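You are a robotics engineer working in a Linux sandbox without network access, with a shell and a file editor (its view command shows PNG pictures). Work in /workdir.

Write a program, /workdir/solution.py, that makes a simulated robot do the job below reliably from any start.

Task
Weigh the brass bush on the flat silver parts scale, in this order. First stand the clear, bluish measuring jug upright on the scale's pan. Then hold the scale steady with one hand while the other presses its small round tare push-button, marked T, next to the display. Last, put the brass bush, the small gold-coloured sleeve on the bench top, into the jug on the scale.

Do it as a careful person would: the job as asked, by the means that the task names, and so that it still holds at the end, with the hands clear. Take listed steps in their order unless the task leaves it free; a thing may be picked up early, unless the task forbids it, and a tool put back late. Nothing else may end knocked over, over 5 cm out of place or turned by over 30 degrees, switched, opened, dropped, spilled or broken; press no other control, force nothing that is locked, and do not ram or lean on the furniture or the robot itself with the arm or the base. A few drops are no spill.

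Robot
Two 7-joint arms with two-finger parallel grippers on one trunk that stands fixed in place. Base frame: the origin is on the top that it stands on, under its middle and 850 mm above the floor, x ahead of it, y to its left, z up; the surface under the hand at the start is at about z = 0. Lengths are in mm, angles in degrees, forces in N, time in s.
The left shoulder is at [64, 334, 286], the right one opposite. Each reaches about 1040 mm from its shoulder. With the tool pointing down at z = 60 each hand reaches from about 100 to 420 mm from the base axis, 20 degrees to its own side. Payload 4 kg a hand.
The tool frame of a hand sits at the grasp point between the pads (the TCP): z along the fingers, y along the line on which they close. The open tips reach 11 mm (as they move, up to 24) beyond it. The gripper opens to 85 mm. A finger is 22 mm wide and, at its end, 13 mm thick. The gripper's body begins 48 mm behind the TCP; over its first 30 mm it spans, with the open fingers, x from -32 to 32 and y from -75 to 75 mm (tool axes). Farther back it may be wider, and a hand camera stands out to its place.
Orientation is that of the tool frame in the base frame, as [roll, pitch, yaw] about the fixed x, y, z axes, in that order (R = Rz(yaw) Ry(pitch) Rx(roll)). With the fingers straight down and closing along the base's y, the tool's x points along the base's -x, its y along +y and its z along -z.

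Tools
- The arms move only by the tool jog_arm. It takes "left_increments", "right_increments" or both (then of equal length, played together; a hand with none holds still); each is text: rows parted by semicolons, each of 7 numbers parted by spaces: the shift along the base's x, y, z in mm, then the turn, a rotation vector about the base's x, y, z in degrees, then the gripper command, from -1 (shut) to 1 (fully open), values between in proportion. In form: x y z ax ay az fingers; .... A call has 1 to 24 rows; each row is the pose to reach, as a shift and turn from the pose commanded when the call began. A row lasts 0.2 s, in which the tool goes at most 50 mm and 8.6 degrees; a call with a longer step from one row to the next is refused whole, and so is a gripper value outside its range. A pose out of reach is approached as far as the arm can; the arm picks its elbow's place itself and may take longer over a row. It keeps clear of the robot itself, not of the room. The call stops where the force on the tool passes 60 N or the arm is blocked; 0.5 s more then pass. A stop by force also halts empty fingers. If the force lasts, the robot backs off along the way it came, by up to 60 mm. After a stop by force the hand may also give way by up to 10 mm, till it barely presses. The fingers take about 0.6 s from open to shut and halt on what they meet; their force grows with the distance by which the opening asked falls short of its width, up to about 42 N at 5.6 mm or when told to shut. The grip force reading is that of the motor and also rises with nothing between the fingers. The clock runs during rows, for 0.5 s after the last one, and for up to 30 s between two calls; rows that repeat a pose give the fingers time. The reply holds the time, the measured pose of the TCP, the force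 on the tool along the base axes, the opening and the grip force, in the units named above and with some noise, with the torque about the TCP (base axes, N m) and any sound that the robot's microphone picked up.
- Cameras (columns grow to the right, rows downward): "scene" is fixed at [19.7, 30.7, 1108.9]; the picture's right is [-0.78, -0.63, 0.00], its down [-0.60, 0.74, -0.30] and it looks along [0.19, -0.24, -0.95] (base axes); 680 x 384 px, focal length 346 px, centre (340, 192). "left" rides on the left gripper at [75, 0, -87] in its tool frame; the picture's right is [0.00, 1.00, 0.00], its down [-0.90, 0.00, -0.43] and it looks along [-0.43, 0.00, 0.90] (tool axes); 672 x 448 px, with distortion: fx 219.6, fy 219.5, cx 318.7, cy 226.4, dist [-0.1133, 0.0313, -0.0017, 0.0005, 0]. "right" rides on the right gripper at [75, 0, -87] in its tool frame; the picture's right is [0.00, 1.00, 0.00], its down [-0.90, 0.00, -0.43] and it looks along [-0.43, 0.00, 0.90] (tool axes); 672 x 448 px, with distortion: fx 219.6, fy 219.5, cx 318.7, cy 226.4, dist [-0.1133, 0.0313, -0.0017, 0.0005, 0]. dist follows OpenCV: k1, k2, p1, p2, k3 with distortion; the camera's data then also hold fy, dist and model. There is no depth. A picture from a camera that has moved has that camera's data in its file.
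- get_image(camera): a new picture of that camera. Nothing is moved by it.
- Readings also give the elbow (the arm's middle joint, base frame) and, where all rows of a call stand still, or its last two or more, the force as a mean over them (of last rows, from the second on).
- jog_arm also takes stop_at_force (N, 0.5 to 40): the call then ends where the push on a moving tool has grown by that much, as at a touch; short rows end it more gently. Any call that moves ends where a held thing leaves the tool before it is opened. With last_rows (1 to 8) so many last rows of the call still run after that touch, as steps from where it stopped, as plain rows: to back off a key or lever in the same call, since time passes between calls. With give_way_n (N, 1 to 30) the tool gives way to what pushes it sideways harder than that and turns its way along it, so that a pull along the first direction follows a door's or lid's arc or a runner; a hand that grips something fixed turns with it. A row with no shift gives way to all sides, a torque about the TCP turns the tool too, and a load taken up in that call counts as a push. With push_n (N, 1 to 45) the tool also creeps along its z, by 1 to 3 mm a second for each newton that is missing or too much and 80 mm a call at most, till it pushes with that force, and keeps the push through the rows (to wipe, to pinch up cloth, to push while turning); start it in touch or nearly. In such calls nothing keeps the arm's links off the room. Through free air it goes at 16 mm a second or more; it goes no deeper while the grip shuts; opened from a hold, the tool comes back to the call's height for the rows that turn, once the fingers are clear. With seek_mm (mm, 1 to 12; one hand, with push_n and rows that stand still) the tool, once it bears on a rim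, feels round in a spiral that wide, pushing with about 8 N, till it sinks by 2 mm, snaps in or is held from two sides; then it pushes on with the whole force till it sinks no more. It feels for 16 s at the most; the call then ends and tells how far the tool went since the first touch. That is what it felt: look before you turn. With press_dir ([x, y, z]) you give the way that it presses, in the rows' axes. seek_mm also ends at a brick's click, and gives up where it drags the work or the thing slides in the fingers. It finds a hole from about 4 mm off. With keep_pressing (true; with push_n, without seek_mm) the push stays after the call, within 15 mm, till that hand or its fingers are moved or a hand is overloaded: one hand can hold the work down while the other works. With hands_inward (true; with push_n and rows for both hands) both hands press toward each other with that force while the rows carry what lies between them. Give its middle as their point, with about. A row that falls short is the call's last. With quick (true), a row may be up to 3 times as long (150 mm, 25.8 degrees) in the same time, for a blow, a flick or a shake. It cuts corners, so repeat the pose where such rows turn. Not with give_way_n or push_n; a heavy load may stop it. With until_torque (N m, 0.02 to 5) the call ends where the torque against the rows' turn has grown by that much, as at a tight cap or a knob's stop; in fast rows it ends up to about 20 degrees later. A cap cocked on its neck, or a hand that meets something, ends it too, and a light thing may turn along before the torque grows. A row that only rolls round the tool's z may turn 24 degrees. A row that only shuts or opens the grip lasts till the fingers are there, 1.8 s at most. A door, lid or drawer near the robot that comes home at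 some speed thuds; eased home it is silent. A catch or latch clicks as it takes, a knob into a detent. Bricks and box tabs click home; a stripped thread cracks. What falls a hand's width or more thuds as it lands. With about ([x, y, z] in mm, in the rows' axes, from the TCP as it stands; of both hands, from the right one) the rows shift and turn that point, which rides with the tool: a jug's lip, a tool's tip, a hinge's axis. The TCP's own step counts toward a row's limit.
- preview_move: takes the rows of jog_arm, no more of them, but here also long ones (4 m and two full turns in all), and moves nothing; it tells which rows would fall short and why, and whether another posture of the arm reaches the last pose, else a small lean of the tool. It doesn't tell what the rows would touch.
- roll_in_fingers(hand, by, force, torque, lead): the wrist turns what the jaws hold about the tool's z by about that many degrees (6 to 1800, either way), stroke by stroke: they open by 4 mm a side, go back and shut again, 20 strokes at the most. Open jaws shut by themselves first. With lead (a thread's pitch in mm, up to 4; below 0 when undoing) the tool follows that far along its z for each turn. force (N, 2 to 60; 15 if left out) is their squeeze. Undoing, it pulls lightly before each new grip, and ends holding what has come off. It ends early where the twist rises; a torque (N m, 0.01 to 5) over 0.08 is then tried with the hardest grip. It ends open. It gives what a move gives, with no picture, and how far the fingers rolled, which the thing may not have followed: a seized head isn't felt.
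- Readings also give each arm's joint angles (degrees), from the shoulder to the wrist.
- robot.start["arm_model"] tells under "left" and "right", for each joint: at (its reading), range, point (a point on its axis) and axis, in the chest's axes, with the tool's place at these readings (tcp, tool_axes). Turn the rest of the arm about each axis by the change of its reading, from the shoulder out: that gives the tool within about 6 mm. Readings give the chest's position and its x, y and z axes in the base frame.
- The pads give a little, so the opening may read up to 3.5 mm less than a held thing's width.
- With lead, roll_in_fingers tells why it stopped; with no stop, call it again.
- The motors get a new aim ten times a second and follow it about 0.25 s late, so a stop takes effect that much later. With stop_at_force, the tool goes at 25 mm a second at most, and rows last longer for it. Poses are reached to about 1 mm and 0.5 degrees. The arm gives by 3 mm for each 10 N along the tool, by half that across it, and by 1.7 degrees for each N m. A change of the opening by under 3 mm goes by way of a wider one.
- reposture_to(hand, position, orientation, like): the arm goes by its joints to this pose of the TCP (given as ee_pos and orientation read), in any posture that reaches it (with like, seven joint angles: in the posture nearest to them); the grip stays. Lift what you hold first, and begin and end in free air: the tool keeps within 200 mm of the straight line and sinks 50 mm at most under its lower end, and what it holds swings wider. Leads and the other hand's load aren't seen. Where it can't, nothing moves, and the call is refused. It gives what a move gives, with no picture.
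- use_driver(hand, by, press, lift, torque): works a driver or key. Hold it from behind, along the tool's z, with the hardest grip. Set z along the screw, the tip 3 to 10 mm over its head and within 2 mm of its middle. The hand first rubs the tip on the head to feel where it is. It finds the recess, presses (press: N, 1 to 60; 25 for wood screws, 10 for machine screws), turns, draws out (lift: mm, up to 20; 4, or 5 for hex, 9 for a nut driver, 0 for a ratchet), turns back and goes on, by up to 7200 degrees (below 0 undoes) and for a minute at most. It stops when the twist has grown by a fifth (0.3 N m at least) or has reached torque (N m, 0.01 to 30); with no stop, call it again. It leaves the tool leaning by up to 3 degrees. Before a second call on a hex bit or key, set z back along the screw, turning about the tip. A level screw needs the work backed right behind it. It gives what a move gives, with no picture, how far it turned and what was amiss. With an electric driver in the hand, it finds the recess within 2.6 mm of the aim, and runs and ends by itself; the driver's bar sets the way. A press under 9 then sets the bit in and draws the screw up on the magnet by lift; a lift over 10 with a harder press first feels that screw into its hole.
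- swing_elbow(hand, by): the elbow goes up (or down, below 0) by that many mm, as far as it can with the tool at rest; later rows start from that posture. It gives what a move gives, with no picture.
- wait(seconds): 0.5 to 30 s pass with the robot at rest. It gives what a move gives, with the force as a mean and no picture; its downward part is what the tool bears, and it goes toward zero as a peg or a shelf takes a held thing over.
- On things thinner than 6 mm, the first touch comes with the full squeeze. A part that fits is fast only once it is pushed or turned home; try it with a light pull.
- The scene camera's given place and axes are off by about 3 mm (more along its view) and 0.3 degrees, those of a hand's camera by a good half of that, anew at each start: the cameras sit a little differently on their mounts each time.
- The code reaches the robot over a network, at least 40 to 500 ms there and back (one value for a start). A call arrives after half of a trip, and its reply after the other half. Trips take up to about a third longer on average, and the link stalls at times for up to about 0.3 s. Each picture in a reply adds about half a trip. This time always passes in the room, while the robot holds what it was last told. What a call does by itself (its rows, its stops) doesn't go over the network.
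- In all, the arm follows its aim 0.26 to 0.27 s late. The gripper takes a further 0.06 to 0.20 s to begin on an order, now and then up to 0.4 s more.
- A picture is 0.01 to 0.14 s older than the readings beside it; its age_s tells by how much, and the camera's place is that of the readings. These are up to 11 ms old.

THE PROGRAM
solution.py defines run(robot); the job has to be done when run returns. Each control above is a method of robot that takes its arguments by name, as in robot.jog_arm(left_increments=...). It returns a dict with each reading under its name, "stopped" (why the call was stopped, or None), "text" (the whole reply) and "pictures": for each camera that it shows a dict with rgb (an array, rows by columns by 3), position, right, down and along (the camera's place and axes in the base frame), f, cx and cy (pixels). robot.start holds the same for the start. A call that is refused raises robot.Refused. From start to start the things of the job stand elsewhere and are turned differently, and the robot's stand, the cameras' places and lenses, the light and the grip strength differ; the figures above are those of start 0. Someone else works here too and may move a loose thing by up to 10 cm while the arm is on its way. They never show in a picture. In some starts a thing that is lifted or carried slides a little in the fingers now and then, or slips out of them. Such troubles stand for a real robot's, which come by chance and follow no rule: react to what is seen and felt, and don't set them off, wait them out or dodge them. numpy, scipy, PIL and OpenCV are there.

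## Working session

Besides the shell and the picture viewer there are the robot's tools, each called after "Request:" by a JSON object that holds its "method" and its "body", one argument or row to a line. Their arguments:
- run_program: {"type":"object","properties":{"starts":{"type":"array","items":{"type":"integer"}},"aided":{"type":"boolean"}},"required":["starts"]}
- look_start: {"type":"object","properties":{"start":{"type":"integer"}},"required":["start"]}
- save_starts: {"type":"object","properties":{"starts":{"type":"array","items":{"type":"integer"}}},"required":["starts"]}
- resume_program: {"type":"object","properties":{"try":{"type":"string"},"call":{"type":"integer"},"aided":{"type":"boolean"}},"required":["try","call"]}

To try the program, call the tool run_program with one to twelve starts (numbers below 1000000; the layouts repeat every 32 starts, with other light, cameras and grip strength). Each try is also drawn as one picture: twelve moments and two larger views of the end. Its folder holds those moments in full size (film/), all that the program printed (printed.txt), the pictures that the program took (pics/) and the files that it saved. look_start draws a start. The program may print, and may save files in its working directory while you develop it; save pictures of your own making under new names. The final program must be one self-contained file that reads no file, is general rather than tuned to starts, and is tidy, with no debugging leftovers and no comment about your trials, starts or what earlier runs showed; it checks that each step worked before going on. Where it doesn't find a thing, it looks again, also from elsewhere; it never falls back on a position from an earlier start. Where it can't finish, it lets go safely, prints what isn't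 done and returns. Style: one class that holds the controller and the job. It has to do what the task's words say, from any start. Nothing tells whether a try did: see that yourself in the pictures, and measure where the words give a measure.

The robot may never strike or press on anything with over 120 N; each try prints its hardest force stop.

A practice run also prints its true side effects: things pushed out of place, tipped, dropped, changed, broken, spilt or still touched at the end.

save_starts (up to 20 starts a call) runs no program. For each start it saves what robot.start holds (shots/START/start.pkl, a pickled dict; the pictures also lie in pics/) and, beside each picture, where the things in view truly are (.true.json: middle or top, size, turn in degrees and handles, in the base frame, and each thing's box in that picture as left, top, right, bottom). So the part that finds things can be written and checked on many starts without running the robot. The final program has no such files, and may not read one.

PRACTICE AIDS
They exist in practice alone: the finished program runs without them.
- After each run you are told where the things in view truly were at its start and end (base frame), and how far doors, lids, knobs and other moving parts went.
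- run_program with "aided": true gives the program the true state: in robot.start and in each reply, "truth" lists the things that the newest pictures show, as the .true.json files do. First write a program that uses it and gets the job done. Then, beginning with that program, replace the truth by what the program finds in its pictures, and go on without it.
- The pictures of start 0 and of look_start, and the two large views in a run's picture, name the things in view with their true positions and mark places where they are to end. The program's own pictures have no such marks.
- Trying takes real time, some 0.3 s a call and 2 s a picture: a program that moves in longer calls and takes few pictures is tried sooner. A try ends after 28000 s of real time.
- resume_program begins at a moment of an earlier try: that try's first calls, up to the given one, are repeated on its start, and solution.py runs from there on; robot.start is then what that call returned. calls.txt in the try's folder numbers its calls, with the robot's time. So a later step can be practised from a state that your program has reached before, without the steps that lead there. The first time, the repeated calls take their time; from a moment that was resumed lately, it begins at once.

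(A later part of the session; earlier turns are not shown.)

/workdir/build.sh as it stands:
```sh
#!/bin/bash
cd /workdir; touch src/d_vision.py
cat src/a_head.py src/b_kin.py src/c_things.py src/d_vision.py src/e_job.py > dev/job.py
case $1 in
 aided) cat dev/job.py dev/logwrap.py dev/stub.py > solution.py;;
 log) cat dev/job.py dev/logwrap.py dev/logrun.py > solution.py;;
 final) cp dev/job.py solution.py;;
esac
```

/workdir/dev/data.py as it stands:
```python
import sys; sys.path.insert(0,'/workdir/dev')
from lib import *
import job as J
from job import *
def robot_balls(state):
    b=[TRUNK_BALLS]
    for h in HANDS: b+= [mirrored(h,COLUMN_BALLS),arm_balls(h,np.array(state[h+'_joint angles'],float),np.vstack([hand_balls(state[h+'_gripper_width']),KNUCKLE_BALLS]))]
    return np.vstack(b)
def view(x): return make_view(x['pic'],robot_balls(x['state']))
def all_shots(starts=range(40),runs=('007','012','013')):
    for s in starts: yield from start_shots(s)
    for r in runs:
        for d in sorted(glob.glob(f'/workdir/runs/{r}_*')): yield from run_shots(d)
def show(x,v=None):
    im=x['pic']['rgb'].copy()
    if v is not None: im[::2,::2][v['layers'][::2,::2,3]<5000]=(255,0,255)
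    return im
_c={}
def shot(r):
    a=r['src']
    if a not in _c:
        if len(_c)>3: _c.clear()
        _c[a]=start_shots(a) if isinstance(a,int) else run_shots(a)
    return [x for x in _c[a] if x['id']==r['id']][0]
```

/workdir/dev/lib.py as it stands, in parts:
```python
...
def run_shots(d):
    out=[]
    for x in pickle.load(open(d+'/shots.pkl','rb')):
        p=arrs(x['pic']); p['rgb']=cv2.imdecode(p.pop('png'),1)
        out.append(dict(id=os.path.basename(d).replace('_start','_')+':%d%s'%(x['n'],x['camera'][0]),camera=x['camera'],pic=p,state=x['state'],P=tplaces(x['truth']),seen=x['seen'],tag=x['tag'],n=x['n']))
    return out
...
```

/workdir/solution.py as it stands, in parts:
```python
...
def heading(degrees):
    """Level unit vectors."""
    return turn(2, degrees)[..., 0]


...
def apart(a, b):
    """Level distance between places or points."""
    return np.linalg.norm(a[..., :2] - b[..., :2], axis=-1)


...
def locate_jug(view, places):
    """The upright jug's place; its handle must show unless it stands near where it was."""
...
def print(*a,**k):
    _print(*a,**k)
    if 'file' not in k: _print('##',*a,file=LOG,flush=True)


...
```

```bash
cd /workdir/dev; export OMP_NUM_THREADS=1 OPENBLAS_NUM_THREADS=1; python3 - <<'E'
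from data import *
import collections
rng=np.random.default_rng(1); C=collections.Counter()
for d in sorted(glob.glob('/workdir/runs/034_*')):
    for x in run_shots(d):
        if x['tag']!='mind': continue
        v=view(x); P=x['P']; res=[]
        for k in range(6):
            off=np.append(rng.uniform(22,50 if k<4 else 100)*heading(rng.uniform(0,360)),0)
            Q={'jug':P['jug']+off,'scale':P['scale']+(off if k>=3 else 0)}
            p=locate_jug(v,Q)
            res.append('-' if p is None else 'ok' if apart(p,P['jug'])<12 else 'FOOLED' if apart(p,Q['jug'])<16 else 'off%d'%apart(p,P['jug']))
        C.update(res)
        if set(res)!={'ok'}: print(x['id'],v['position'].round(),res)
print(C)
E
cd ..; cat > dev/inject2.py <<'E'


class Faulty(Logged):
    """Dev only: once, pretends that the jug has left the pan when the bush is over it."""
    fired=False
    def jug_is_on_pan(s):
        if any(l and l['name']=='bush' for l in s.load.values()) and not s.fired:
            s.fired=True; print('INJECT off pan'); return False
        return super().jug_is_on_pan()
Logged=Faulty
E
./build.sh log; cat dev/inject2.py >> solution.py
```

```text
034_1066:75r [-10. 109. 344.] ['-', '-', '-', '-', '-', '-']
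034_1066:76s [-140.  207. 1414.] ['-', '-', '-', '-', '-', '-']
034_1066:77l [397. 516. 485.] ['-', '-', '-', '-', '-', '-']
034_1070:78l [ 262. -253.  381.] ['-', '-', '-', '-', '-', '-']
034_1070:80r [ 398. -515.  485.] ['-', '-', '-', '-', '-', '-']
034_1073:31l [389. -39. 442.] ['-', '-', '-', '-', '-', '-']
034_1073:36r [181.  70. 277.] ['-', '-', '-', '-', '-', '-']
034_1073:37s [  88.  -17. 1108.] ['-', '-', '-', '-', '-', '-']
034_1073:38l [ 325. -103.  191.] ['-', '-', '-', '-', '-', '-']
034_1073:65l [ -88. -158.  271.] ['-', '-', '-', '-', '-', '-']
034_1078:62r [ 244. -795.  399.] ['-', '-', '-', '-', '-', '-']
034_1081:35l [ 265. -504.  442.] ['ok', 'ok', 'ok', 'ok', '-', 'ok']
Counter({'ok': 155, '-': 67})
```

Request:
{"method": "run_program", "body": {
  "starts": [1056,1058,1067,1071,1072,1077,1085,1087],
  "aided": true
}}

```text
start 1056: the program ran to its end; ended at 222 s after 112 calls; force stops 0; side effects: none; picture: runs/035_start1056/film.png
truly, at the start (base frame, mm): measuring jug middle [323.0, -461.0, 73.0], turned -11.0 degrees; parts scale pan top [213.0, -67.0, 18.0], turned -101.0 degrees; parts scale middle [195.0, -63.0, 9.0], turned -101.0 degrees; parts scale tare button middle [100.0, -100.0, 19.0], slid to -0.0 (shut 0.0, open 2.0); brass bush middle [131.0, 180.0, 16.0], turned 55.0 degrees; jug top [309.0, -458.0, 4.0], turned -11.0 degrees; lid middle [670.0, -620.0, 210.0], turned -90.0 degrees; spray degreaser trigger middle [657.0, -36.0, 225.0], turned to -0.0 degrees (shut 0.0, open 20.0); washer middle [510.0, -468.0, 1.0], turned -90.0 degrees; washer middle [521.0, -434.0, 1.0], turned -90.0 degrees; washer middle [510.0, -400.0, 1.0], turned -90.0 degrees; sponge middle [535.0, -630.0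, 16.0]; water bottle middle [670.0, -620.0, 107.0], turned -90.0 degrees; steel parts dish middle [460.0, -270.0, 21.0], turned -90.0 degrees; microfibre cloth middle [342.0, -692.0, 3.0]
truly, at the end (base frame, mm): measuring jug middle [226.0, -75.0, 91.0], turned -39.0 degrees; parts scale pan top [213.0, -67.0, 18.0], turned -101.0 degrees; parts scale middle [195.0, -63.0, 9.0], turned -101.0 degrees; parts scale tare button middle [100.0, -100.0, 19.0], slid to -0.0 (shut 0.0, open 2.0); brass bush middle [212.0, -62.0, 38.0], turned 107.0 degrees; jug top [215.0, -66.0, 22.0], turned -39.0 degrees; orange blank middle [330.0, 410.0, 69.0], turned 30.0 degrees; orange blank middle [330.0, 670.0, 69.0], turned 70.0 degrees; green plug gauge middle [520.0, 390.0, 64.0], turned -90.0 degrees; washer middle [510.0, -468.0, 1.0], turned -90.0 degrees; orange blank middle [522.0, 682.0, 73.0], turned -10.0 degrees; washer middle [510.0, -400.0, 1.0], turned -90.0 degrees; washer middle [521.0, -434.0, 1.0], turned -90.0 degrees; red plug gauge middle [540.0, 290.0, 64.0], turned -90.0 degrees; steel parts dish middle [460.0, -270.0, 21.0], turned -90.0 degrees
truly, parts that move: parts scale tare button slides from 0 (shut) to 2 (open) mm: -0 at the start, -0 to 1.6 on the way, -0 at the end; spray degreaser trigger turns from 0 (shut) to 20 (open) degrees: -0 at the start, -0 to -0 on the way, -0 at the end
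rear hold
INJECT off pan
Setback: the jug has left the middle of the pan.
Done.

start 1058: the program ran to its end; ended at 238 s after 143 calls; force stops 0; side effects: none; picture: runs/035_start1058/film.png
truly, at the start (base frame, mm): measuring jug middle [203.0, -180.0, 73.0], turned 150.0 degrees; parts scale pan top [263.0, -551.0, 18.0], turned 133.0 degrees; parts scale middle [276.0, -539.0, 9.0], turned 133.0 degrees; parts scale tare button middle [301.0, -440.0, 19.0], slid to -0.0 (shut 0.0, open 2.0); brass bush middle [45.0, -637.0, 16.0], turned -132.0 degrees; jug top [216.0, -187.0, 4.0], turned 150.0 degrees
truly, at the end (base frame, mm): measuring jug middle [245.0, -549.0, 91.0], turned 168.0 degrees; parts scale pan top [263.0, -552.0, 18.0], turned 133.0 degrees; parts scale middle [276.0, -539.0, 9.0], turned 133.0 degrees; parts scale tare button middle [301.0, -440.0, 19.0], slid to -0.0 (shut 0.0, open 2.0); brass bush middle [264.0, -554.0, 38.0], turned -112.0 degrees; jug top [259.0, -553.0, 22.0], turned 168.0 degrees
truly, parts that move: parts scale tare button slides from 0 (shut) to 2 (open) mm: -0 at the start, -0 to 1.4 on the way, -0 at the end; right bench drawer slides from 0 (shut) to 380 (open) mm: 0 at the start, 0 to 0 on the way, 0 at the end; left bench drawer slides from 0 (shut) to 380 (open) mm: 0 at the start, 0 to 0 on the way, 0 at the end; spray degreaser trigger turns from 0 (shut) to 20 (open) degrees: -0 at the start, -0 to -0 on the way, -0 at the end
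66 MOVED brass bush [45.0, -637.0, 16.0] [3.0, -724.0, 16.0] 9.0
Setback: the bush is not where it was seen before.
Setback: the bush slipped out of the right hand.
INJECT off pan
Setback: the jug has left the middle of the pan.
Done.

start 1067: the program ran to its end; ended at 277 s after 127 calls; force stops 0; side effects: none; picture: runs/035_start1067/film.png
truly, at the start (base frame, mm): measuring jug middle [141.0, -158.0, 73.0], turned -76.0 degrees; parts scale pan top [248.0, 150.0, 18.0], turned -44.0 degrees; parts scale middle [235.0, 137.0, 9.0], turned -44.0 degrees; parts scale tare button middle [214.0, 37.0, 19.0], slid to -0.0 (shut 0.0, open 2.0); brass bush middle [172.0, 358.0, 16.0], turned 123.0 degrees; jug top [137.0, -144.0, 4.0], turned -76.0 degrees; spray degreaser trigger middle [657.0, 64.0, 225.0], turned to -0.0 degrees (shut 0.0, open 20.0); rubber stamp middle [530.0, 50.0, 39.0], turned -90.0 degrees; steel parts dish middle [460.0, -170.0, 21.0], turned -90.0 degrees; orange blank middle [330.0, 510.0, 69.0], turned 30.0 degrees; spray degreaser middle [670.0, 30.0, 135.0], turned -70.0 degrees; red plug gauge middle [540.0, 390.0, 64.0], turned -90.0 degrees; ten millimetre gauge block middle [540.0, 161.0, 5.0], turned -83.0 degrees; green plug gauge middle [520.0, 490.0, 64.0], turned -90.0 degrees; nut middle [615.0, -142.0, 18.0], turned -121.0 degrees; wing nut middle [634.0, -118.0, 24.0], turned -157.0 degrees
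truly, at the end (base frame, mm): measuring jug middle [264.0, 152.0, 91.0], turned 13.0 degrees; parts scale pan top [248.0, 150.0, 18.0], turned -44.0 degrees; parts scale middle [235.0, 137.0, 9.0], turned -44.0 degrees; parts scale tare button middle [214.0, 37.0, 19.0], slid to -0.0 (shut 0.0, open 2.0); brass bush middle [246.0, 142.0, 38.0], turned 62.0 degrees; jug top [250.0, 149.0, 22.0], turned 13.0 degrees; orange blank middle [330.0, 510.0, 69.0], turned 30.0 degrees; lid middle [670.0, -520.0, 210.0], turned -90.0 degrees; green plug gauge middle [520.0, 490.0, 64.0], turned -90.0 degrees; red plug gauge middle [540.0, 390.0, 64.0], turned -90.0 degrees; microfibre cloth middle [342.0, -592.0, 3.0]; sponge middle [535.0, -530.0, 16.0]; washer middle [510.0, -368.0, 1.0], turned -90.0 degrees
truly, parts that move: parts scale tare button slides from 0 (shut) to 2 (open) mm: -0 at the start, -0 to 1.6 on the way, -0 at the end; spray degreaser trigger turns from 0 (shut) to 20 (open) degrees: -0 at the start, -0 to -0 on the way, -0 at the end; right bench drawer slides from 0 (shut) to 380 (open) mm: 0 at the start, 0 to 0 on the way, 0 at the end; left bench drawer slides from 0 (shut) to 380 (open) mm: 0 at the start, 0 to 0 on the way, 0 at the end
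9 MOVED measuring jug [141.0, -158.0, 73.0] [81.0, -146.0, 73.0] -2.0
Setback: the jug is not where it was seen before.
rear hold
INJECT off pan
Setback: the jug has left the middle of the pan.
Done.

start 1071: the program ran to its end; ended at 259 s after 131 calls; force stops 0; side effects: none; picture: runs/035_start1071/film.png
truly, at the start (base frame, mm): measuring jug middle [358.0, -352.0, 73.0], turned -87.0 degrees; parts scale pan top [215.0, 16.0, 18.0], turned -78.0 degrees; parts scale middle [197.0, 12.0, 9.0], turned -78.0 degrees; parts scale tare button middle [124.0, -59.0, 19.0], slid to -0.0 (shut 0.0, open 2.0); brass bush middle [426.0, 354.0, 16.0], turned 101.0 degrees; jug top [357.0, -337.0, 4.0], turned -87.0 degrees; spray degreaser trigger middle [657.0, 64.0, 225.0], turned to -0.0 degrees (shut 0.0, open 20.0); rubber stamp middle [530.0, 50.0, 39.0], turned -90.0 degrees
truly, at the end (base frame, mm): measuring jug middle [216.0, -1.0, 91.0], turned -101.0 degrees; parts scale pan top [215.0, 16.0, 18.0], turned -78.0 degrees; parts scale middle [197.0, 12.0, 9.0], turned -78.0 degrees; parts scale tare button middle [124.0, -59.0, 19.0], slid to -0.0 (shut 0.0, open 2.0); brass bush middle [222.0, 16.0, 38.0], turned 38.0 degrees; jug top [218.0, 13.0, 22.0], turned -101.0 degrees; orange blank middle [330.0, 510.0, 69.0], turned 30.0 degrees; lid middle [670.0, -520.0, 210.0], turned -90.0 degrees; green plug gauge middle [520.0, 490.0, 64.0], turned -90.0 degrees; microfibre cloth middle [342.0, -592.0, 3.0]; red plug gauge middle [540.0, 390.0, 64.0], turned -90.0 degrees; sponge middle [535.0, -530.0, 16.0]; washer middle [510.0, -368.0, 1.0], turned -90.0 degrees
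truly, parts that move: parts scale tare button slides from 0 (shut) to 2 (open) mm: -0 at the start, -0 to 1.6 on the way, -0 at the end; spray degreaser trigger turns from 0 (shut) to 20 (open) degrees: -0 at the start, -0 to -0 on the way, -0 at the end; right bench drawer slides from 0 (shut) to 380 (open) mm: 0 at the start, 0 to 0 on the way, 0 at the end
lookout right scale+jug+bush
lookout left jug
rear hold
lookout left display0
INJECT off pan
Setback: the jug has left the middle of the pan.
Done.

start 1072: the program ran to its end; ended at 326 s after 181 calls; force stops 0; side effects: none; picture: runs/035_start1072/film.png
truly, at the start (base frame, mm): measuring jug middle [120.0, -588.0, 73.0], turned 72.0 degrees; parts scale pan top [209.0, -46.0, 18.0], turned -44.0 degrees; parts scale middle [197.0, -59.0, 9.0], turned -44.0 degrees; parts scale tare button middle [177.0, -159.0, 19.0], slid to -0.0 (shut 0.0, open 2.0); brass bush middle [164.0, 294.0, 16.0], turned 20.0 degrees; jug top [116.0, -602.0, 4.0], turned 72.0 degrees; spray degreaser trigger middle [657.0, -136.0, 225.0], turned to -0.0 degrees (shut 0.0, open 20.0)
truly, at the end (base frame, mm): measuring jug middle [203.0, -32.0, 91.0], turned 107.0 degrees; parts scale pan top [209.0, -46.0, 18.0], turned -44.0 degrees; parts scale middle [197.0, -59.0, 9.0], turned -44.0 degrees; parts scale tare button middle [177.0, -159.0, 19.0], slid to -0.0 (shut 0.0, open 2.0); brass bush middle [215.0, -47.0, 38.0], turned 43.0 degrees; jug top [207.0, -46.0, 22.0], turned 107.0 degrees; orange blank middle [330.0, 570.0, 69.0], turned 70.0 degrees; orange blank middle [330.0, 310.0, 69.0], turned 30.0 degrees; orange blank middle [522.0, 582.0, 73.0], turned -10.0 degrees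; steel parts dish middle [460.0, -370.0, 21.0], turned -90.0 degrees; washer middle [510.0, -500.0, 1.0], turned -90.0 degrees; green plug gauge middle [520.0, 290.0, 64.0], turned -90.0 degrees; washer middle [521.0, -534.0, 1.0], turned -90.0 degrees; washer middle [510.0, -568.0, 1.0], turned -90.0 degrees; orange blank middle [655.0, 455.0, 73.0], turned -50.0 degrees
truly, parts that move: parts scale tare button slides from 0 (shut) to 2 (open) mm: -0 at the start, -0 to 1.7 on the way, -0 at the end; spray degreaser trigger turns from 0 (shut) to 20 (open) degrees: -0 at the start, -0 to -0 on the way, -0 at the end; right bench drawer slides from 0 (shut) to 380 (open) mm: 0 at the start, 0 to 0 on the way, 0 at the end; left bench drawer slides from 0 (shut) to 380 (open) mm: 0 at the start, 0 to 0 on the way, 0 at the end
Setback: the jug slipped out of the right hand.
INJECT off pan
Setback: the jug has left the middle of the pan.
Setback: the bush slipped out of the right hand.
Setback: the bush slipped out of the right hand.
150 heard thud
Setback: the bush slipped out of the right hand.
Done.

start 1077: the program ran to its end; ended at 220 s after 125 calls; force stops 0; side effects: none; picture: runs/035_start1077/film.png
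truly, at the start (base frame, mm): measuring jug middle [245.0, -274.0, 73.0], turned 137.0 degrees; parts scale pan top [209.0, 2.0, 18.0], turned -45.0 degrees; parts scale middle [196.0, -11.0, 9.0], turned -45.0 degrees; parts scale tare button middle [174.0, -111.0, 19.0], slid to -0.0 (shut 0.0, open 2.0); brass bush middle [225.0, 305.0, 16.0], turned 179.0 degrees; jug top [256.0, -284.0, 4.0], turned 137.0 degrees; spray degreaser trigger middle [657.0, 64.0, 225.0], turned to -0.0 degrees (shut 0.0, open 20.0); rubber stamp middle [530.0, 50.0, 39.0], turned -90.0 degrees; lid middle [670.0, -520.0, 210.0], turned -90.0 degrees; steel parts dish middle [460.0, -170.0, 21.0], turned -90.0 degrees; washer middle [510.0, -300.0, 1.0], turned -90.0 degrees; washer middle [510.0, -368.0, 1.0], turned -90.0 degrees; spray degreaser middle [670.0, 30.0, 135.0], turned -70.0 degrees
truly, at the end (base frame, mm): measuring jug middle [212.0, 14.0, 91.0], turned 78.0 degrees; parts scale pan top [209.0, 2.0, 18.0], turned -45.0 degrees; parts scale middle [196.0, -11.0, 9.0], turned -45.0 degrees; parts scale tare button middle [174.0, -111.0, 19.0], slid to -0.0 (shut 0.0, open 2.0); brass bush middle [206.0, -5.0, 38.0], turned 142.0 degrees; jug top [208.0, 0.0, 22.0], turned 78.0 degrees; orange blank middle [330.0, 510.0, 69.0], turned 30.0 degrees; lid middle [670.0, -520.0, 210.0], turned -90.0 degrees; green plug gauge middle [520.0, 490.0, 64.0], turned -90.0 degrees; red plug gauge middle [540.0, 390.0, 64.0], turned -90.0 degrees; microfibre cloth middle [342.0, -592.0, 3.0]; sponge middle [535.0, -530.0, 16.0]; washer middle [510.0, -368.0, 1.0], turned -90.0 degrees
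truly, parts that move: parts scale tare button slides from 0 (shut) to 2 (open) mm: -0 at the start, -0 to 1.6 on the way, -0 at the end; spray degreaser trigger turns from 0 (shut) to 20 (open) degrees: -0 at the start, -0 to -0 on the way, -0 at the end; right bench drawer slides from 0 (shut) to 380 (open) mm: 0 at the start, 0 to 0 on the way, 0 at the end; left bench drawer slides from 0 (shut) to 380 (open) mm: 0 at the start, 0 to 0 on the way, 0 at the end
rear hold
Setback: the bush slipped out of the right hand.
INJECT off pan
Setback: the jug has left the middle of the pan.
Done.

start 1085: the program ran to its end; ended at 250 s after 156 calls; force stops 0; side effects: none; picture: runs/035_start1085/film.png
truly, at the start (base frame, mm): measuring jug middle [299.0, 103.0, 73.0], turned 109.0 degrees; parts scale pan top [272.0, -151.0, 18.0], turned 99.0 degrees; parts scale middle [290.0, -148.0, 9.0], turned 99.0 degrees; parts scale tare button middle [366.0, -80.0, 19.0], slid to -0.0 (shut 0.0, open 2.0); brass bush middle [89.0, -143.0, 16.0], turned 35.0 degrees; jug top [304.0, 89.0, 4.0], turned 109.0 degrees
truly, at the end (base frame, mm): measuring jug middle [259.0, -144.0, 91.0], turned 155.0 degrees; parts scale pan top [272.0, -151.0, 18.0], turned 99.0 degrees; parts scale middle [290.0, -148.0, 9.0], turned 99.0 degrees; parts scale tare button middle [366.0, -80.0, 19.0], slid to -0.0 (shut 0.0, open 2.0); brass bush middle [275.0, -152.0, 38.0], turned 109.0 degrees; jug top [272.0, -150.0, 22.0], turned 155.0 degrees
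truly, parts that move: parts scale tare button slides from 0 (shut) to 2 (open) mm: -0 at the start, -0 to 1.6 on the way, -0 at the end; right bench drawer slides from 0 (shut) to 380 (open) mm: 0 at the start, 0 to 0 on the way, 0 at the end; left bench drawer slides from 0 (shut) to 380 (open) mm: 0 at the start, 0 to 0 on the way, 0 at the end
INJECT off pan
Setback: the jug has left the middle of the pan.
Setback: the bush slipped out of the left hand.
110 heard thud
Setback: the bush slipped out of the left hand.
125 heard thud
Setback: the bush slipped out of the left hand.
Done.

start 1087: the program ran to its end; ended at 266 s after 148 calls; force stops 0; side effects: none; picture: runs/035_start1087/film.png
truly, at the start (base frame, mm): measuring jug middle [245.0, 201.0, 73.0], turned -44.0 degrees; parts scale pan top [199.0, -117.0, 18.0], turned 78.0 degrees; parts scale middle [217.0, -121.0, 9.0], turned 78.0 degrees; parts scale tare button middle [312.0, -85.0, 19.0], slid to -0.0 (shut 0.0, open 2.0); brass bush middle [-107.0, -470.0, 16.0], turned 71.0 degrees; jug top [234.0, 211.0, 4.0], turned -44.0 degrees
truly, at the end (base frame, mm): measuring jug middle [184.0, -114.0, 91.0], turned 166.0 degrees; parts scale pan top [199.0, -117.0, 18.0], turned 78.0 degrees; parts scale middle [217.0, -121.0, 9.0], turned 78.0 degrees; brass bush middle [204.0, -117.0, 38.0], turned -151.0 degrees; jug top [198.0, -117.0, 22.0], turned 166.0 degrees
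truly, parts that move: parts scale tare button slides from 0 (shut) to 2 (open) mm: -0 at the start, -0 to 1.6 on the way, -0 at the end; right bench drawer slides from 0 (shut) to 380 (open) mm: 0 at the start, 0 to 0 on the way, 0 at the end; left bench drawer slides from 0 (shut) to 380 (open) mm: 0 at the start, 0 to 0 on the way, 0 at the end
10 MOVED measuring jug [245.0, 201.0, 73.0] [201.0, 228.0, 73.0] -2.0
Setback: the jug is not where it was seen before.
93 heard thud
Setback: the bush slipped out of the right hand.
INJECT off pan
Setback: the jug has left the middle of the pan.
Done.
```

```bash
cd /workdir && ./build.sh final && wc -l solution.py && awk 'length>102 {print FILENAME": "FNR": "length}' solution.py && diff dev/final_a.py solution.py
```

```text
1475 solution.py
solution.py: 745: 103
605c605
<     if view["position"][2] < JUG_HEIGHT + SCALE_TOP + 25:
---
>     if view["position"][2] < (SCALE_TOP if known is None else known[2]) + JUG_HEIGHT + 48:
743a744,748
>     def is_credible(self, name, place, eye):
>         """A sighting far from a thing's last place counts only if it is lost and the view is steep."""
>         return (alike(place, self.places.get(name), 150)
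>                 or name in self.lost and apart(place, eye) < 1.8 * eye[2])
> 
748,750c753,755
<             found = ((view, self.locators[name](view, self.places)) for view in views)
<             found = [(np.linalg.norm(view["position"] - place[:3]), place)
<                      for view, place in found if place is not None]
---
>             found = ((view["position"], self.locators[name](view, self.places)) for view in views)
>             found = [(np.linalg.norm(eye - place[:3]), place) for eye, place in found
>                      if place is not None and self.is_credible(name, place, eye)]
770a776,779
>     def spot_from(self, name, hand):
>         """Look for a thing, from close by if this hand's camera shows it."""
>         return self.spot([name], [hand]) or self.spot([name], ["scene", self.other(hand)])
> 
772,773c781
<         """See a thing again, from close by if this hand's camera shows it."""
<         if not (self.spot([name], [hand]) or self.spot([name], ["scene", self.other(hand)])):
---
>         if not self.spot_from(name, hand):
780a789,794
>     def mind_jug(self, hand):
>         """Before a hand goes down beside the jug, see that it has not been moved into the way."""
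>         before = self.places.get("jug")
>         if before is not None and self.spot_from("jug", hand):
>             self.check_unmoved("jug", before, 16)
> 
848a863,864
>             if self.lowest(hand, corner) < JUG_HEIGHT + SCALE_TOP < self.lowest(hand, start):
>                 self.mind_jug(hand)
1390a1407,1408
>             if not self.jug_is_on_pan():
>                 raise RuntimeError("the jug has left the middle of the pan")
1412c1430
<         if apart(self.places["jug"], on_thing(self.places["scale"], PAN)) > 21:
---
>         if not self.jug_is_on_pan():
1422a1441,1443
> 
>     def jug_is_on_pan(self):
>         return apart(self.places["jug"], on_thing(self.places["scale"], PAN)) < 21
```

```bash
cd /workdir && sed -n 1,420p solution.py
```

```text
"""Weigh the brass bush: jug onto the scale, tare while holding the scale, bush into the jug.

Lengths are in mm, angles in degrees and forces in N, all in the robot's base frame.
"""
import itertools

import cv2
import numpy as np
from scipy import ndimage, optimize
from scipy.spatial.transform import Rotation

HANDS = ("left", "right")
CAMERAS = ("scene", *HANDS)
UP = np.array([0.0, 0.0, 1.0])

# ---------------------------------------------------------------- the robot's shape
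# The left arm, stretched upward; the right arm is its mirror image.
MIRROR = {"left": np.array([1.0, 1.0, 1.0]), "right": np.array([1.0, -1.0, 1.0])}
SHOULDER = np.array([60.0, 330.0, 285.7])
ROBOT_FEET = np.array([SHOULDER, np.zeros(3), SHOULDER * MIRROR["right"]])
JOINT_STEPS = np.array([[0, 0, 0], [0, 0, 0], [0, 11.8, 210.4], [0, 0, 210.4],
                        [0, -12.8, 208.4], [0, 0, 105.9], [0, -0.3, 309.5]])
UPPER_ARM, FOREARM, WRIST_TO_TCP = 420.8, 314.3, 309.5
JOINT_LOW = np.array([-175.0, -126, -175, 2, -175, -117, -175])
JOINT_HIGH = np.array([175.0, 126, 175, 145, 175, 117, 175])
TIP_REACH, TIP_HALF_WIDTH, KNUCKLE_SETBACK, FULL_OPENING = 24.0, 11.0, 27.0, 85.0
TIP_HALF_EDGE, HAND_CAMERA = 10.0, np.array([75.0, 0.0, -87.0])

# Balls that cover an arm: link, then x, y, z and radius in that link's frame.
ARM_BALLS = np.array([
    [1, 0, 18, 85, 56], [1, 0, 12, 150, 52], [2, 0, 0, 0, 52], [2, 0, 0, 65, 52],
    [2, 0, 8, 135, 56], [2, 0, 18, 210, 56], [2, 0, -34, 210, 56],
    [3, 0, -34, 75, 46], [3, 0, -20, 145, 44], [4, 0, 0, 0, 42], [4, 0, -8, 55, 44],
    [4, 0, 18, 106, 46], [4, 0, -18, 106, 46], [5, 0, 10, 55, 44], [5, 0, 0, 105, 43]])
UPPER_ARM_BALLS = 7
# Balls that cover the gripper's body and its cameras, in the tool frame.
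PALM_BALLS = np.array([
    [0, 0, -170, 44], [50, 24, -182, 33], [50, -24, -182, 33], [0, 0, -128, 43],
    [-38, 0, -135, 22], [0, 0, -90, 42], [0, 44, -78, 27], [0, -44, -78, 27], [78, 0, -94, 25]])
KNUCKLE_BALLS = np.array([[0, 66, -45, 14], [0, -66, -45, 14], [0, 62, -65, 16], [0, -62, -65, 16]])
BODY_BALLS = len(ARM_BALLS) + len(PALM_BALLS)

ARM_STYLES = np.array(list(itertools.product((0, -15, 15, -35, 35), (1, -1), (1, -1))))
PARKED = np.array([-25.0, 0, 0, 90, 0, 90, 0])


def ball_chain(start, end, radius, spacing=None):
    """Balls (x, y, z, radius) along a line."""
    count = int(np.linalg.norm(np.subtract(end, start)) / (spacing or radius)) + 2
    return np.c_[np.linspace(start, end, count), np.full(count, radius)]


TRUNK_BALLS = np.vstack(
    [[[0, 0, 15, 60], [-135, 0, 830, 95]],
     ball_chain((45, 0, 85), (-100, 0, 95), 44, 36),
     ball_chain((-10, 0, 120), (-155, 0, 740), 24, 28)])
COLUMN_BALLS = np.vstack([ball_chain((60, 330, 20), (60, 330, 200), 54, 46),
                          [[60, 352, 280, 58], [60, 310, 280, 58]]])


def mirrored(hand, balls):
    return balls * np.append(MIRROR[hand], 1.0)


def hand_balls(opening):
    """Balls that cover the gripper at this opening, in the tool frame."""
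    half, ahead = opening / 2, TIP_REACH - 13 * (opening / FULL_OPENING) ** 3
    fingers = [[0, side * y, z, r] for side in (1, -1) for y, z, r in (
        (half + 4, ahead - 13, 13), (half + 8, ahead - 34, 17), (half + 18, ahead - 55, 21),
        (38 + half / 2, -52, 19), (half / 2 + 6, -48, 23))]
    return np.vstack([PALM_BALLS, fingers])


# ---------------------------------------------------------------- geometry and kinematics
def turn(axis, degrees):
    """Rotation matrices about the coordinate axis 0, 1 or 2."""
    angle = np.radians(degrees)
    i, j = (axis + 1) % 3, (axis + 2) % 3
    matrix = np.zeros(np.shape(angle) + (3, 3))
    matrix[..., axis, axis] = 1
    matrix[..., i, i] = matrix[..., j, j] = np.cos(angle)
    matrix[..., j, i] = np.sin(angle)
    matrix[..., i, j] = -matrix[..., j, i]
    return matrix


def apply(matrix, vector):
    return np.einsum("...ij,...j->...i", matrix, vector)


def unit(vector):
    return vector / np.maximum(np.linalg.norm(vector, axis=-1, keepdims=True), 1e-9)


def wrap(degrees):
    return (degrees + 180.0) % 360.0 - 180.0


def heading(degrees):
    """Level unit vectors."""
    return turn(2, degrees)[..., 0]


def bearing(vector):
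    return np.degrees(np.arctan2(vector[..., 1], vector[..., 0]))


def make_pose(position, yaw, tilt=0.0, lean=0.0):
    """Tool poses as x, y, z, yaw, tilt, lean.

    The fingers point down with the hand's camera toward yaw; lean swings them toward that
    side, tilt swings them along the line on which they close.
    """
    position = np.asarray(position, float)
    return np.stack(np.broadcast_arrays(*np.moveaxis(position, -1, 0), yaw, tilt, lean), -1)


def pose_axes(pose):
    return (turn(2, pose[..., 3]) @ turn(0, pose[..., 4]) @ turn(1, -pose[..., 5])
            @ np.diag([1.0, -1.0, -1.0]))


def pose_from(position, axes):
    yaw, tilt, lean = Rotation.from_matrix(axes * [1, -1, -1]).as_euler("ZXY", degrees=True).T
    return make_pose(position, yaw, tilt, -lean)


def raised(pose, height):
    return pose + np.multiply.outer(height, [0, 0, 1.0, 0, 0, 0])


def placed(balls, position, axes):
    """Balls given in a frame, for one or many poses of that frame."""
    centres = balls[:, :3] @ np.swapaxes(axes, -1, -2) + np.asarray(position)[..., None, :]
    radii = np.broadcast_to(balls[:, 3:], centres.shape[:-1] + (1,))
    return np.concatenate([centres, radii], -1)


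def gaps(balls, others):
    """Distance from each ball to the nearest of the others."""
    centres, targets = balls[..., :3], np.swapaxes(others[..., :3], -1, -2)
    squared = ((centres ** 2).sum(-1)[..., None] - 2 * centres @ targets
               + (targets ** 2).sum(-2)[..., None, :])
    return (np.sqrt(np.maximum(squared, 0)) - others[..., None, :, 3]).min(-1) - balls[..., 3]


def link_frames(joints):
    """Origins and axes of the left arm's links; the last is the tool frame."""
    angles = joints * [-1, 1, 1, 1, 1, 1, 1] + [0, 0, 0, 0, 0, 0, 180]
    origin, axes, frames = SHOULDER, np.eye(3), []
    for k, step in enumerate(JOINT_STEPS):
        origin = origin + axes @ step
        axes = axes @ turn(1 if k % 2 else 2, angles[..., k])
        frames.append((origin, axes))
    return frames


def mirrored_frame(hand, position, axes):
    return position * MIRROR[hand], axes * np.outer(MIRROR[hand], MIRROR[hand])


def tool_frame(hand, joints):
    return mirrored_frame(hand, *link_frames(joints)[-1])


def arm_balls(hand, joints, tool):
    """Balls that cover the moving arm, followed by the given balls of the tool frame."""
    frames = link_frames(joints)
    parts = [placed(ARM_BALLS[ARM_BALLS[:, 0] == k, 1:], *frames[k]) for k in range(1, 6)]
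    parts.append(placed(mirrored(hand, tool), *frames[6]))
    return mirrored(hand, np.concatenate(parts, -2))


def zyz_angles(matrix, sign):
    """Angles a, b, c of Rz(a) Ry(b) Rz(c), with b of the given sign."""
    first = np.arctan2(sign * matrix[..., 1, 2], sign * matrix[..., 0, 2])
    last = np.arctan2(sign * matrix[..., 2, 1], -sign * matrix[..., 2, 0])
    return np.degrees([first, sign * np.arccos(np.clip(matrix[..., 2, 2], -1, 1)), last])


def solve_arm(hand, pose, style):
    """Joint angles for tool poses, NaN where there are none.

    A style is the elbow's swing from its highest place and the signs of joints 2 and 6.
    """
    position, axes = mirrored_frame(hand, pose[..., :3], pose_axes(pose))
    swing, shoulder_sign, wrist_sign = np.moveaxis(np.asarray(style, float), -1, 0)
    swing = np.radians(swing)[..., None]
    wrist = position - WRIST_TO_TCP * axes[..., 2] - SHOULDER
    for _ in range(3):
        span = np.linalg.norm(wrist, axis=-1)
        cosine = (span ** 2 - UPPER_ARM ** 2 - FOREARM ** 2) / (2 * UPPER_ARM * FOREARM)
        bend = np.arccos(np.clip(cosine, -1, 1))
        lift = np.arctan2(FOREARM * np.sin(bend), UPPER_ARM + FOREARM * np.cos(bend))[..., None]
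        along = unit(wrist)
        side = unit(np.cross(UP, along))
        outward = np.cos(swing) * np.cross(along, side) + np.sin(swing) * side
        upper = np.cos(lift) * along + np.sin(lift) * outward
        hinge = np.cross(outward, along)
        elbow_axes = np.stack([np.cross(hinge, upper), hinge, upper], -1)
        q1, q2, q3 = zyz_angles(elbow_axes, shoulder_sign)
        q4 = np.broadcast_to(np.degrees(bend), q1.shape)
        rest = np.swapaxes(elbow_axes @ turn(1, q4), -1, -2) @ axes @ turn(2, 180.0)
        joints = np.stack([-q1, q2, q3, q4, *zyz_angles(rest, wrist_sign)], -1)
        miss = position - link_frames(joints)[-1][0]
        wrist = wrist + miss
    return np.where(np.linalg.norm(miss, axis=-1, keepdims=True) < 4.0, joints, np.nan)


def nudge_arm(hand, pose, joints):
    """Joint angles for tool poses, found near the given ones; NaN where there are none."""
    position, axes = mirrored_frame(hand, pose[..., :3], pose_axes(pose))
    for _ in range(7):
        frames = link_frames(joints)
        tcp, facing = frames[-1]
        spins = [frame[..., 1 if k % 2 else 2] * (1 if k else -1)
                 for k, (_, frame) in enumerate(frames)]
        jacobian = np.stack([np.concatenate([np.cross(spin, tcp - origin), 300 * spin], -1)
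                             for spin, (origin, _) in zip(spins, frames)], -1)
        miss = np.concatenate([position - tcp, 150 * np.cross(facing, axes, axis=-2).sum(-1)], -1)
        transposed = np.swapaxes(jacobian, -1, -2)
        step = transposed @ np.linalg.solve(jacobian @ transposed + 100 * np.eye(6), miss[..., None])
        joints = joints + np.clip(np.degrees(step[..., 0]), -20, 20)
    return np.where(np.linalg.norm(miss, axis=-1, keepdims=True) < 2.0, joints, np.nan)


def joint_path(corners, step=3.0):
    """Closely spaced postures on straight lines through the given ones."""
    return np.vstack([np.linspace(a, b, int(np.abs(b - a).max() / step) + 2)
                      for a, b in zip(corners[:-1], corners[1:])])


def combinations(*values):
    """All combinations of the given values, as one array for each."""
    return np.array(list(itertools.product(*values)), float).T


def joint_room(joints):
    """Degrees left to the nearest joint limit."""
    room = np.minimum(joints - JOINT_LOW, JOINT_HIGH - joints).min(-1)
    return np.nan_to_num(room, nan=-1.0)


# ---------------------------------------------------------------- the things of the job
# A thing's place is x, y, z of the middle of its foot and its yaw.
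SCALE_HALF, SCALE_CORNER, SCALE_TOP = np.array([85.0, 110.0]), 18.0, 18.0
PAN = np.array([0.0, 18.0, SCALE_TOP])
BUTTON, BUTTON_RADIUS = np.array([54.7, -86.2, 21.0]), 9.0
DISPLAY, DISPLAY_HALF = np.array([0.0, -86.0, SCALE_TOP]), np.array([30.0, 12.0])
# A hold must stay off the pan, or its force is tared too: beside the display or on the rear rim.
HOLD_SPOTS = np.array([[-62, -87, SCALE_TOP], *([x, 104, SCALE_TOP] for x in (-52, 0, 52))])

# The jug's yaw points along its handle; the spout is opposite.
JUG_HEIGHT, JUG_RIM, JUG_FOOT, JUG_SPOUT = 145.0, 60.0, 49.0, 72.0
PINCH_HEIGHT = JUG_HEIGHT - 12
JUG_SLOPE = np.degrees(np.arctan((JUG_RIM - JUG_FOOT) / JUG_HEIGHT))
JUG_BALLS = np.array(
    [[*(JUG_FOOT + z / 13 - 25) * heading(angle)[:2], z, 29]
     for z in (22, 70, 120) for angle in range(0, 360, 60)]
    + [[-52, 0, 130, 22], [80, 0, 118, 22], [93, 0, 85, 18], [93, 0, 50, 18]])
HANDLE_LINE = np.array([[x, 0.0, z] for x, z in (
    (68, 125), (76, 125), (84, 124), (92, 120), (96, 108), (96, 92), (96, 76), (95, 58))])

BUSH_HEIGHT, BUSH_SLEEVE, BUSH_FLANGE = 32.0, 15.0, 20.0
# Cones with about the bush's silhouette: height of the foot, radius there and at the top, length.
BUSH_STANDING, BUSH_LYING = (0.0, BUSH_FLANGE, BUSH_SLEEVE, BUSH_HEIGHT), (13.0, 17.0, 17.0, 10.0)

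# Upright cones that enclose a thing: x, y, top, radius there and taper, in its own frame.
POSTS = {"jug": np.array([[0, 0, JUG_HEIGHT, 61, 0.075], [74, 0, 134, 13, 0], [92, 0, 132, 13, 0],
                          [-58, 0, JUG_HEIGHT, 15, 0.3]]),
         "bush": np.array([[0, 0, BUSH_HEIGHT, BUSH_FLANGE, 0]])}
HELD_BALLS = {"jug": JUG_BALLS, "bush": np.array([[0, 0, BUSH_HEIGHT / 2, 25.0]])}
FOOTPRINTS = {"scale": 130.0, "jug": 100.0, "bush": 35.0}

# Cells of the space over the bench, up to the height that other things on it may have.
CLUTTER_TOP, CELL = 290.0, 20.0
CELLS = np.stack(np.mgrid[-400:900:CELL, -1000:1000:CELL, 30:CLUTTER_TOP:CELL], -1)
SEARCH_POINTS = np.array([[250, -180, 0], [250, 180, 0], [220, -560, 0], [220, 560, 0],
                          [500, -250, 0], [500, 250, 0], [-100, -560, 0], [-100, 560, 0]], float)


def on_thing(place, offset):
    """Base-frame points from points in a thing's own frame."""
    return place[..., :3] + apply(turn(2, place[..., 3]), np.asarray(offset, float))


def within_thing(place, point):
    """Points in a thing's own frame from base-frame points."""
    return (point - place[:3]) @ turn(2, place[3])


def apart(a, b):
    """Level distance between places or points."""
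    return np.linalg.norm(a[..., :2] - b[..., :2], axis=-1)


def post_gaps(balls, posts):
    """Distance from each ball to the nearest upright cone."""
    above = balls[..., None, 2] - posts[:, 2]
    aside = apart(balls[..., None, :], posts) - posts[:, 3] - posts[:, 4] * np.minimum(above, 0)
    return np.hypot(np.maximum(aside, 0), np.maximum(above, 0)).min(-1) - balls[..., 3]


def pinch_pose(jug, grasp):
    """Tool poses that pinch the jug's wall; a grasp is angle from the handle, side and lean."""
    angle, side, lean = grasp
    outward = jug[..., 3] + angle
    position = jug[..., :3] + (JUG_RIM - 3) * heading(outward) + PINCH_HEIGHT * UP
    return make_pose(position, outward + 90 * side, JUG_SLOPE * side, lean)


def touch_pose(point, yaw, lean):
    """Tool poses that put the lowest edge of the shut fingertips on a point."""
    pose = make_pose(point, yaw, 0.0, lean)
    edge = np.stack(np.broadcast_arrays(-TIP_HALF_WIDTH * np.sign(lean), 0.0, TIP_REACH), -1)
    pose[..., :3] -= apply(pose_axes(pose), edge)
    return pose


def shortfall(value, enough):
    """0 where a value is large enough, rising to 1 as it falls to zero."""
    return np.maximum(1 - value / enough, 0) ** 2


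def ranked(cost):
    """Indices of the finite costs, cheapest first."""
    return np.argsort(cost)[:np.isfinite(cost).sum()]


# ---------------------------------------------------------------- pictures
LIGHT, BLUE, GREEN = range(3)


def project(view, points):
    """Pixel column and row of points; far outside the picture for those behind the camera."""
    local = (points - view["position"]) @ view["axes"]
    depth = np.maximum(local[..., 2], 0.2 * np.abs(local[..., :2]).max(-1) + 1e-6)
    x, y = local[..., 0] / depth, local[..., 1] / depth
    k1, k2, p1, p2, k3 = view["dist"]
    r2 = np.minimum(x * x + y * y, 5.0)
    gain = 1 + r2 * (k1 + r2 * (k2 + r2 * k3))
    bent = np.stack([x * gain + 2 * p1 * x * y + p2 * (r2 + 2 * x * x),
                     y * gain + 2 * p2 * x * y + p1 * (r2 + 2 * y * y)], -1)
    return bent * view["focal"] + view["centre"]


def make_view(picture, balls):
    """A picture as brightness and tints relative to the bench's wood, with the robot masked."""
    dist = picture.get("dist")
    view = {"position": np.array(picture["position"], float),
            "axes": np.array([picture[axis] for axis in ("right", "down", "along")], float).T,
            "focal": np.array([picture["f"], picture.get("fy") or picture["f"]]),
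            "centre": np.array([picture["cx"], picture["cy"]]),
            "dist": np.zeros(5) if dist is None else np.array(dist, float)}
    rgb = cv2.GaussianBlur(np.asarray(picture["rgb"], np.float32), (0, 0), 0.6)
    red, green, blue = np.moveaxis(np.log(rgb + 8), -1, 0)
    layers = np.dstack([(red + green) / 2, blue - red, green - (2 * red + blue) / 3])
    brown = (np.abs(layers[..., BLUE] + 0.8) < 0.5) & (np.abs(layers[..., GREEN]) < 0.15)
    layers -= np.median(layers[brown] if brown.sum() > 500 else layers.reshape(-1, 3), axis=0)

    robot = np.full(rgb.shape[:2], 1e4, np.float32)
    rays = balls[:, :3] - view["position"]
    ranges = np.linalg.norm(rays, axis=-1)
    for k in np.argsort(-ranges):
        radius, along = balls[k, 3], rays[k] / ranges[k]
        if ranges[k] > radius + 10 and along @ view["axes"][:, 2] > 0.1:
            side = unit(np.cross(along, view["axes"][:, 0]))
            ring = heading(np.arange(0, 360, 20)) @ [side, np.cross(along, side), along]
            spread = radius / np.sqrt(1 - (radius / ranges[k]) ** 2)
            outline = project(view, balls[k, :3] + spread * ring)
            cv2.fillPoly(robot, [outline.round().astype(np.int32)], float(ranges[k] - radius))
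    view["layers"] = np.dstack([layers, robot]).astype(np.float32)
    return view


def sample(view, points):
    """Brightness and tints at points; NaN where they are out of the picture or hidden."""
    pixels = project(view, points).reshape(-1, 2).astype(np.float32)
    rows = np.resize(pixels, (len(pixels) // 256 + 1, 256, 2))
    values = cv2.remap(view["layers"], rows, None, cv2.INTER_LINEAR).reshape(-1, 4)
    values = values[:len(pixels)].reshape(points.shape[:-1] + (4,))
    inside = ((pixels > 0) & (pixels < np.array(view["layers"].shape[1::-1]) - 1)).all(-1)
    shown = (inside.reshape(points.shape[:-1])
             & (values[..., 3] > np.linalg.norm(points - view["position"], axis=-1)))
    return np.where(shown[..., None], values[..., :3], np.nan)


def pixel_size(view, points):
    return np.linalg.norm(points - view["position"], axis=-1) / view["focal"][0]


def mean_shown(values, weights=1.0, least=0.0):
    """Weighted mean of the values that are shown; below the least share, the rest count as 0."""
    weights = np.broadcast_to(weights, values.shape)
    shown = (weights * np.isfinite(values)).sum(-1)
    return np.nansum(weights * values, -1) / np.maximum(shown, least * weights.sum(-1) + 1e-6)


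def both_sides(view, points, outward, blur):
    """Samples just inside and just outside an outline."""
    reach = np.maximum(blur, 1.3 * pixel_size(view, points))[..., None]
    return sample(view, points - reach * outward), sample(view, points + reach * outward)


def cone_outline(view, places, foot, top, height):
    """Points, outward directions and weights along the silhouettes of upright, tapering things."""
    toward = view["position"] - places[:, :3]
    ratio = (foot + (top - foot) * toward[:, 2:] / height) / apart(toward, np.zeros(2))[:, None]
    half = np.degrees(np.arccos(np.clip(ratio, -1, 1)))
    arc, side = np.linspace(-1, 1, 20), np.array([0.2, 0.4, 0.6, 0.8])
    angles = bearing(toward)[:, None] + np.hstack(
        [half * arc, half + 0 * side, 180 + (180 - half) * arc, -half + 0 * side])
    level = np.concatenate([0 * arc, side, 1 + 0 * arc, side[::-1]])[:, None]
    outward = heading(angles)
    points = places[:, None, :3] + (foot + (top - foot) * level) * outward + height * level * UP
    rays = unit(points - view["position"])
    weights = np.linalg.norm(np.roll(rays, 1, 1) - np.roll(rays, -1, 1), axis=-1)
    weights *= np.where(level[:, 0] < 1, ratio < 1, 1) * np.where(level[:, 0] > 0, ratio > -1, 1)
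    return points, outward, weights
```

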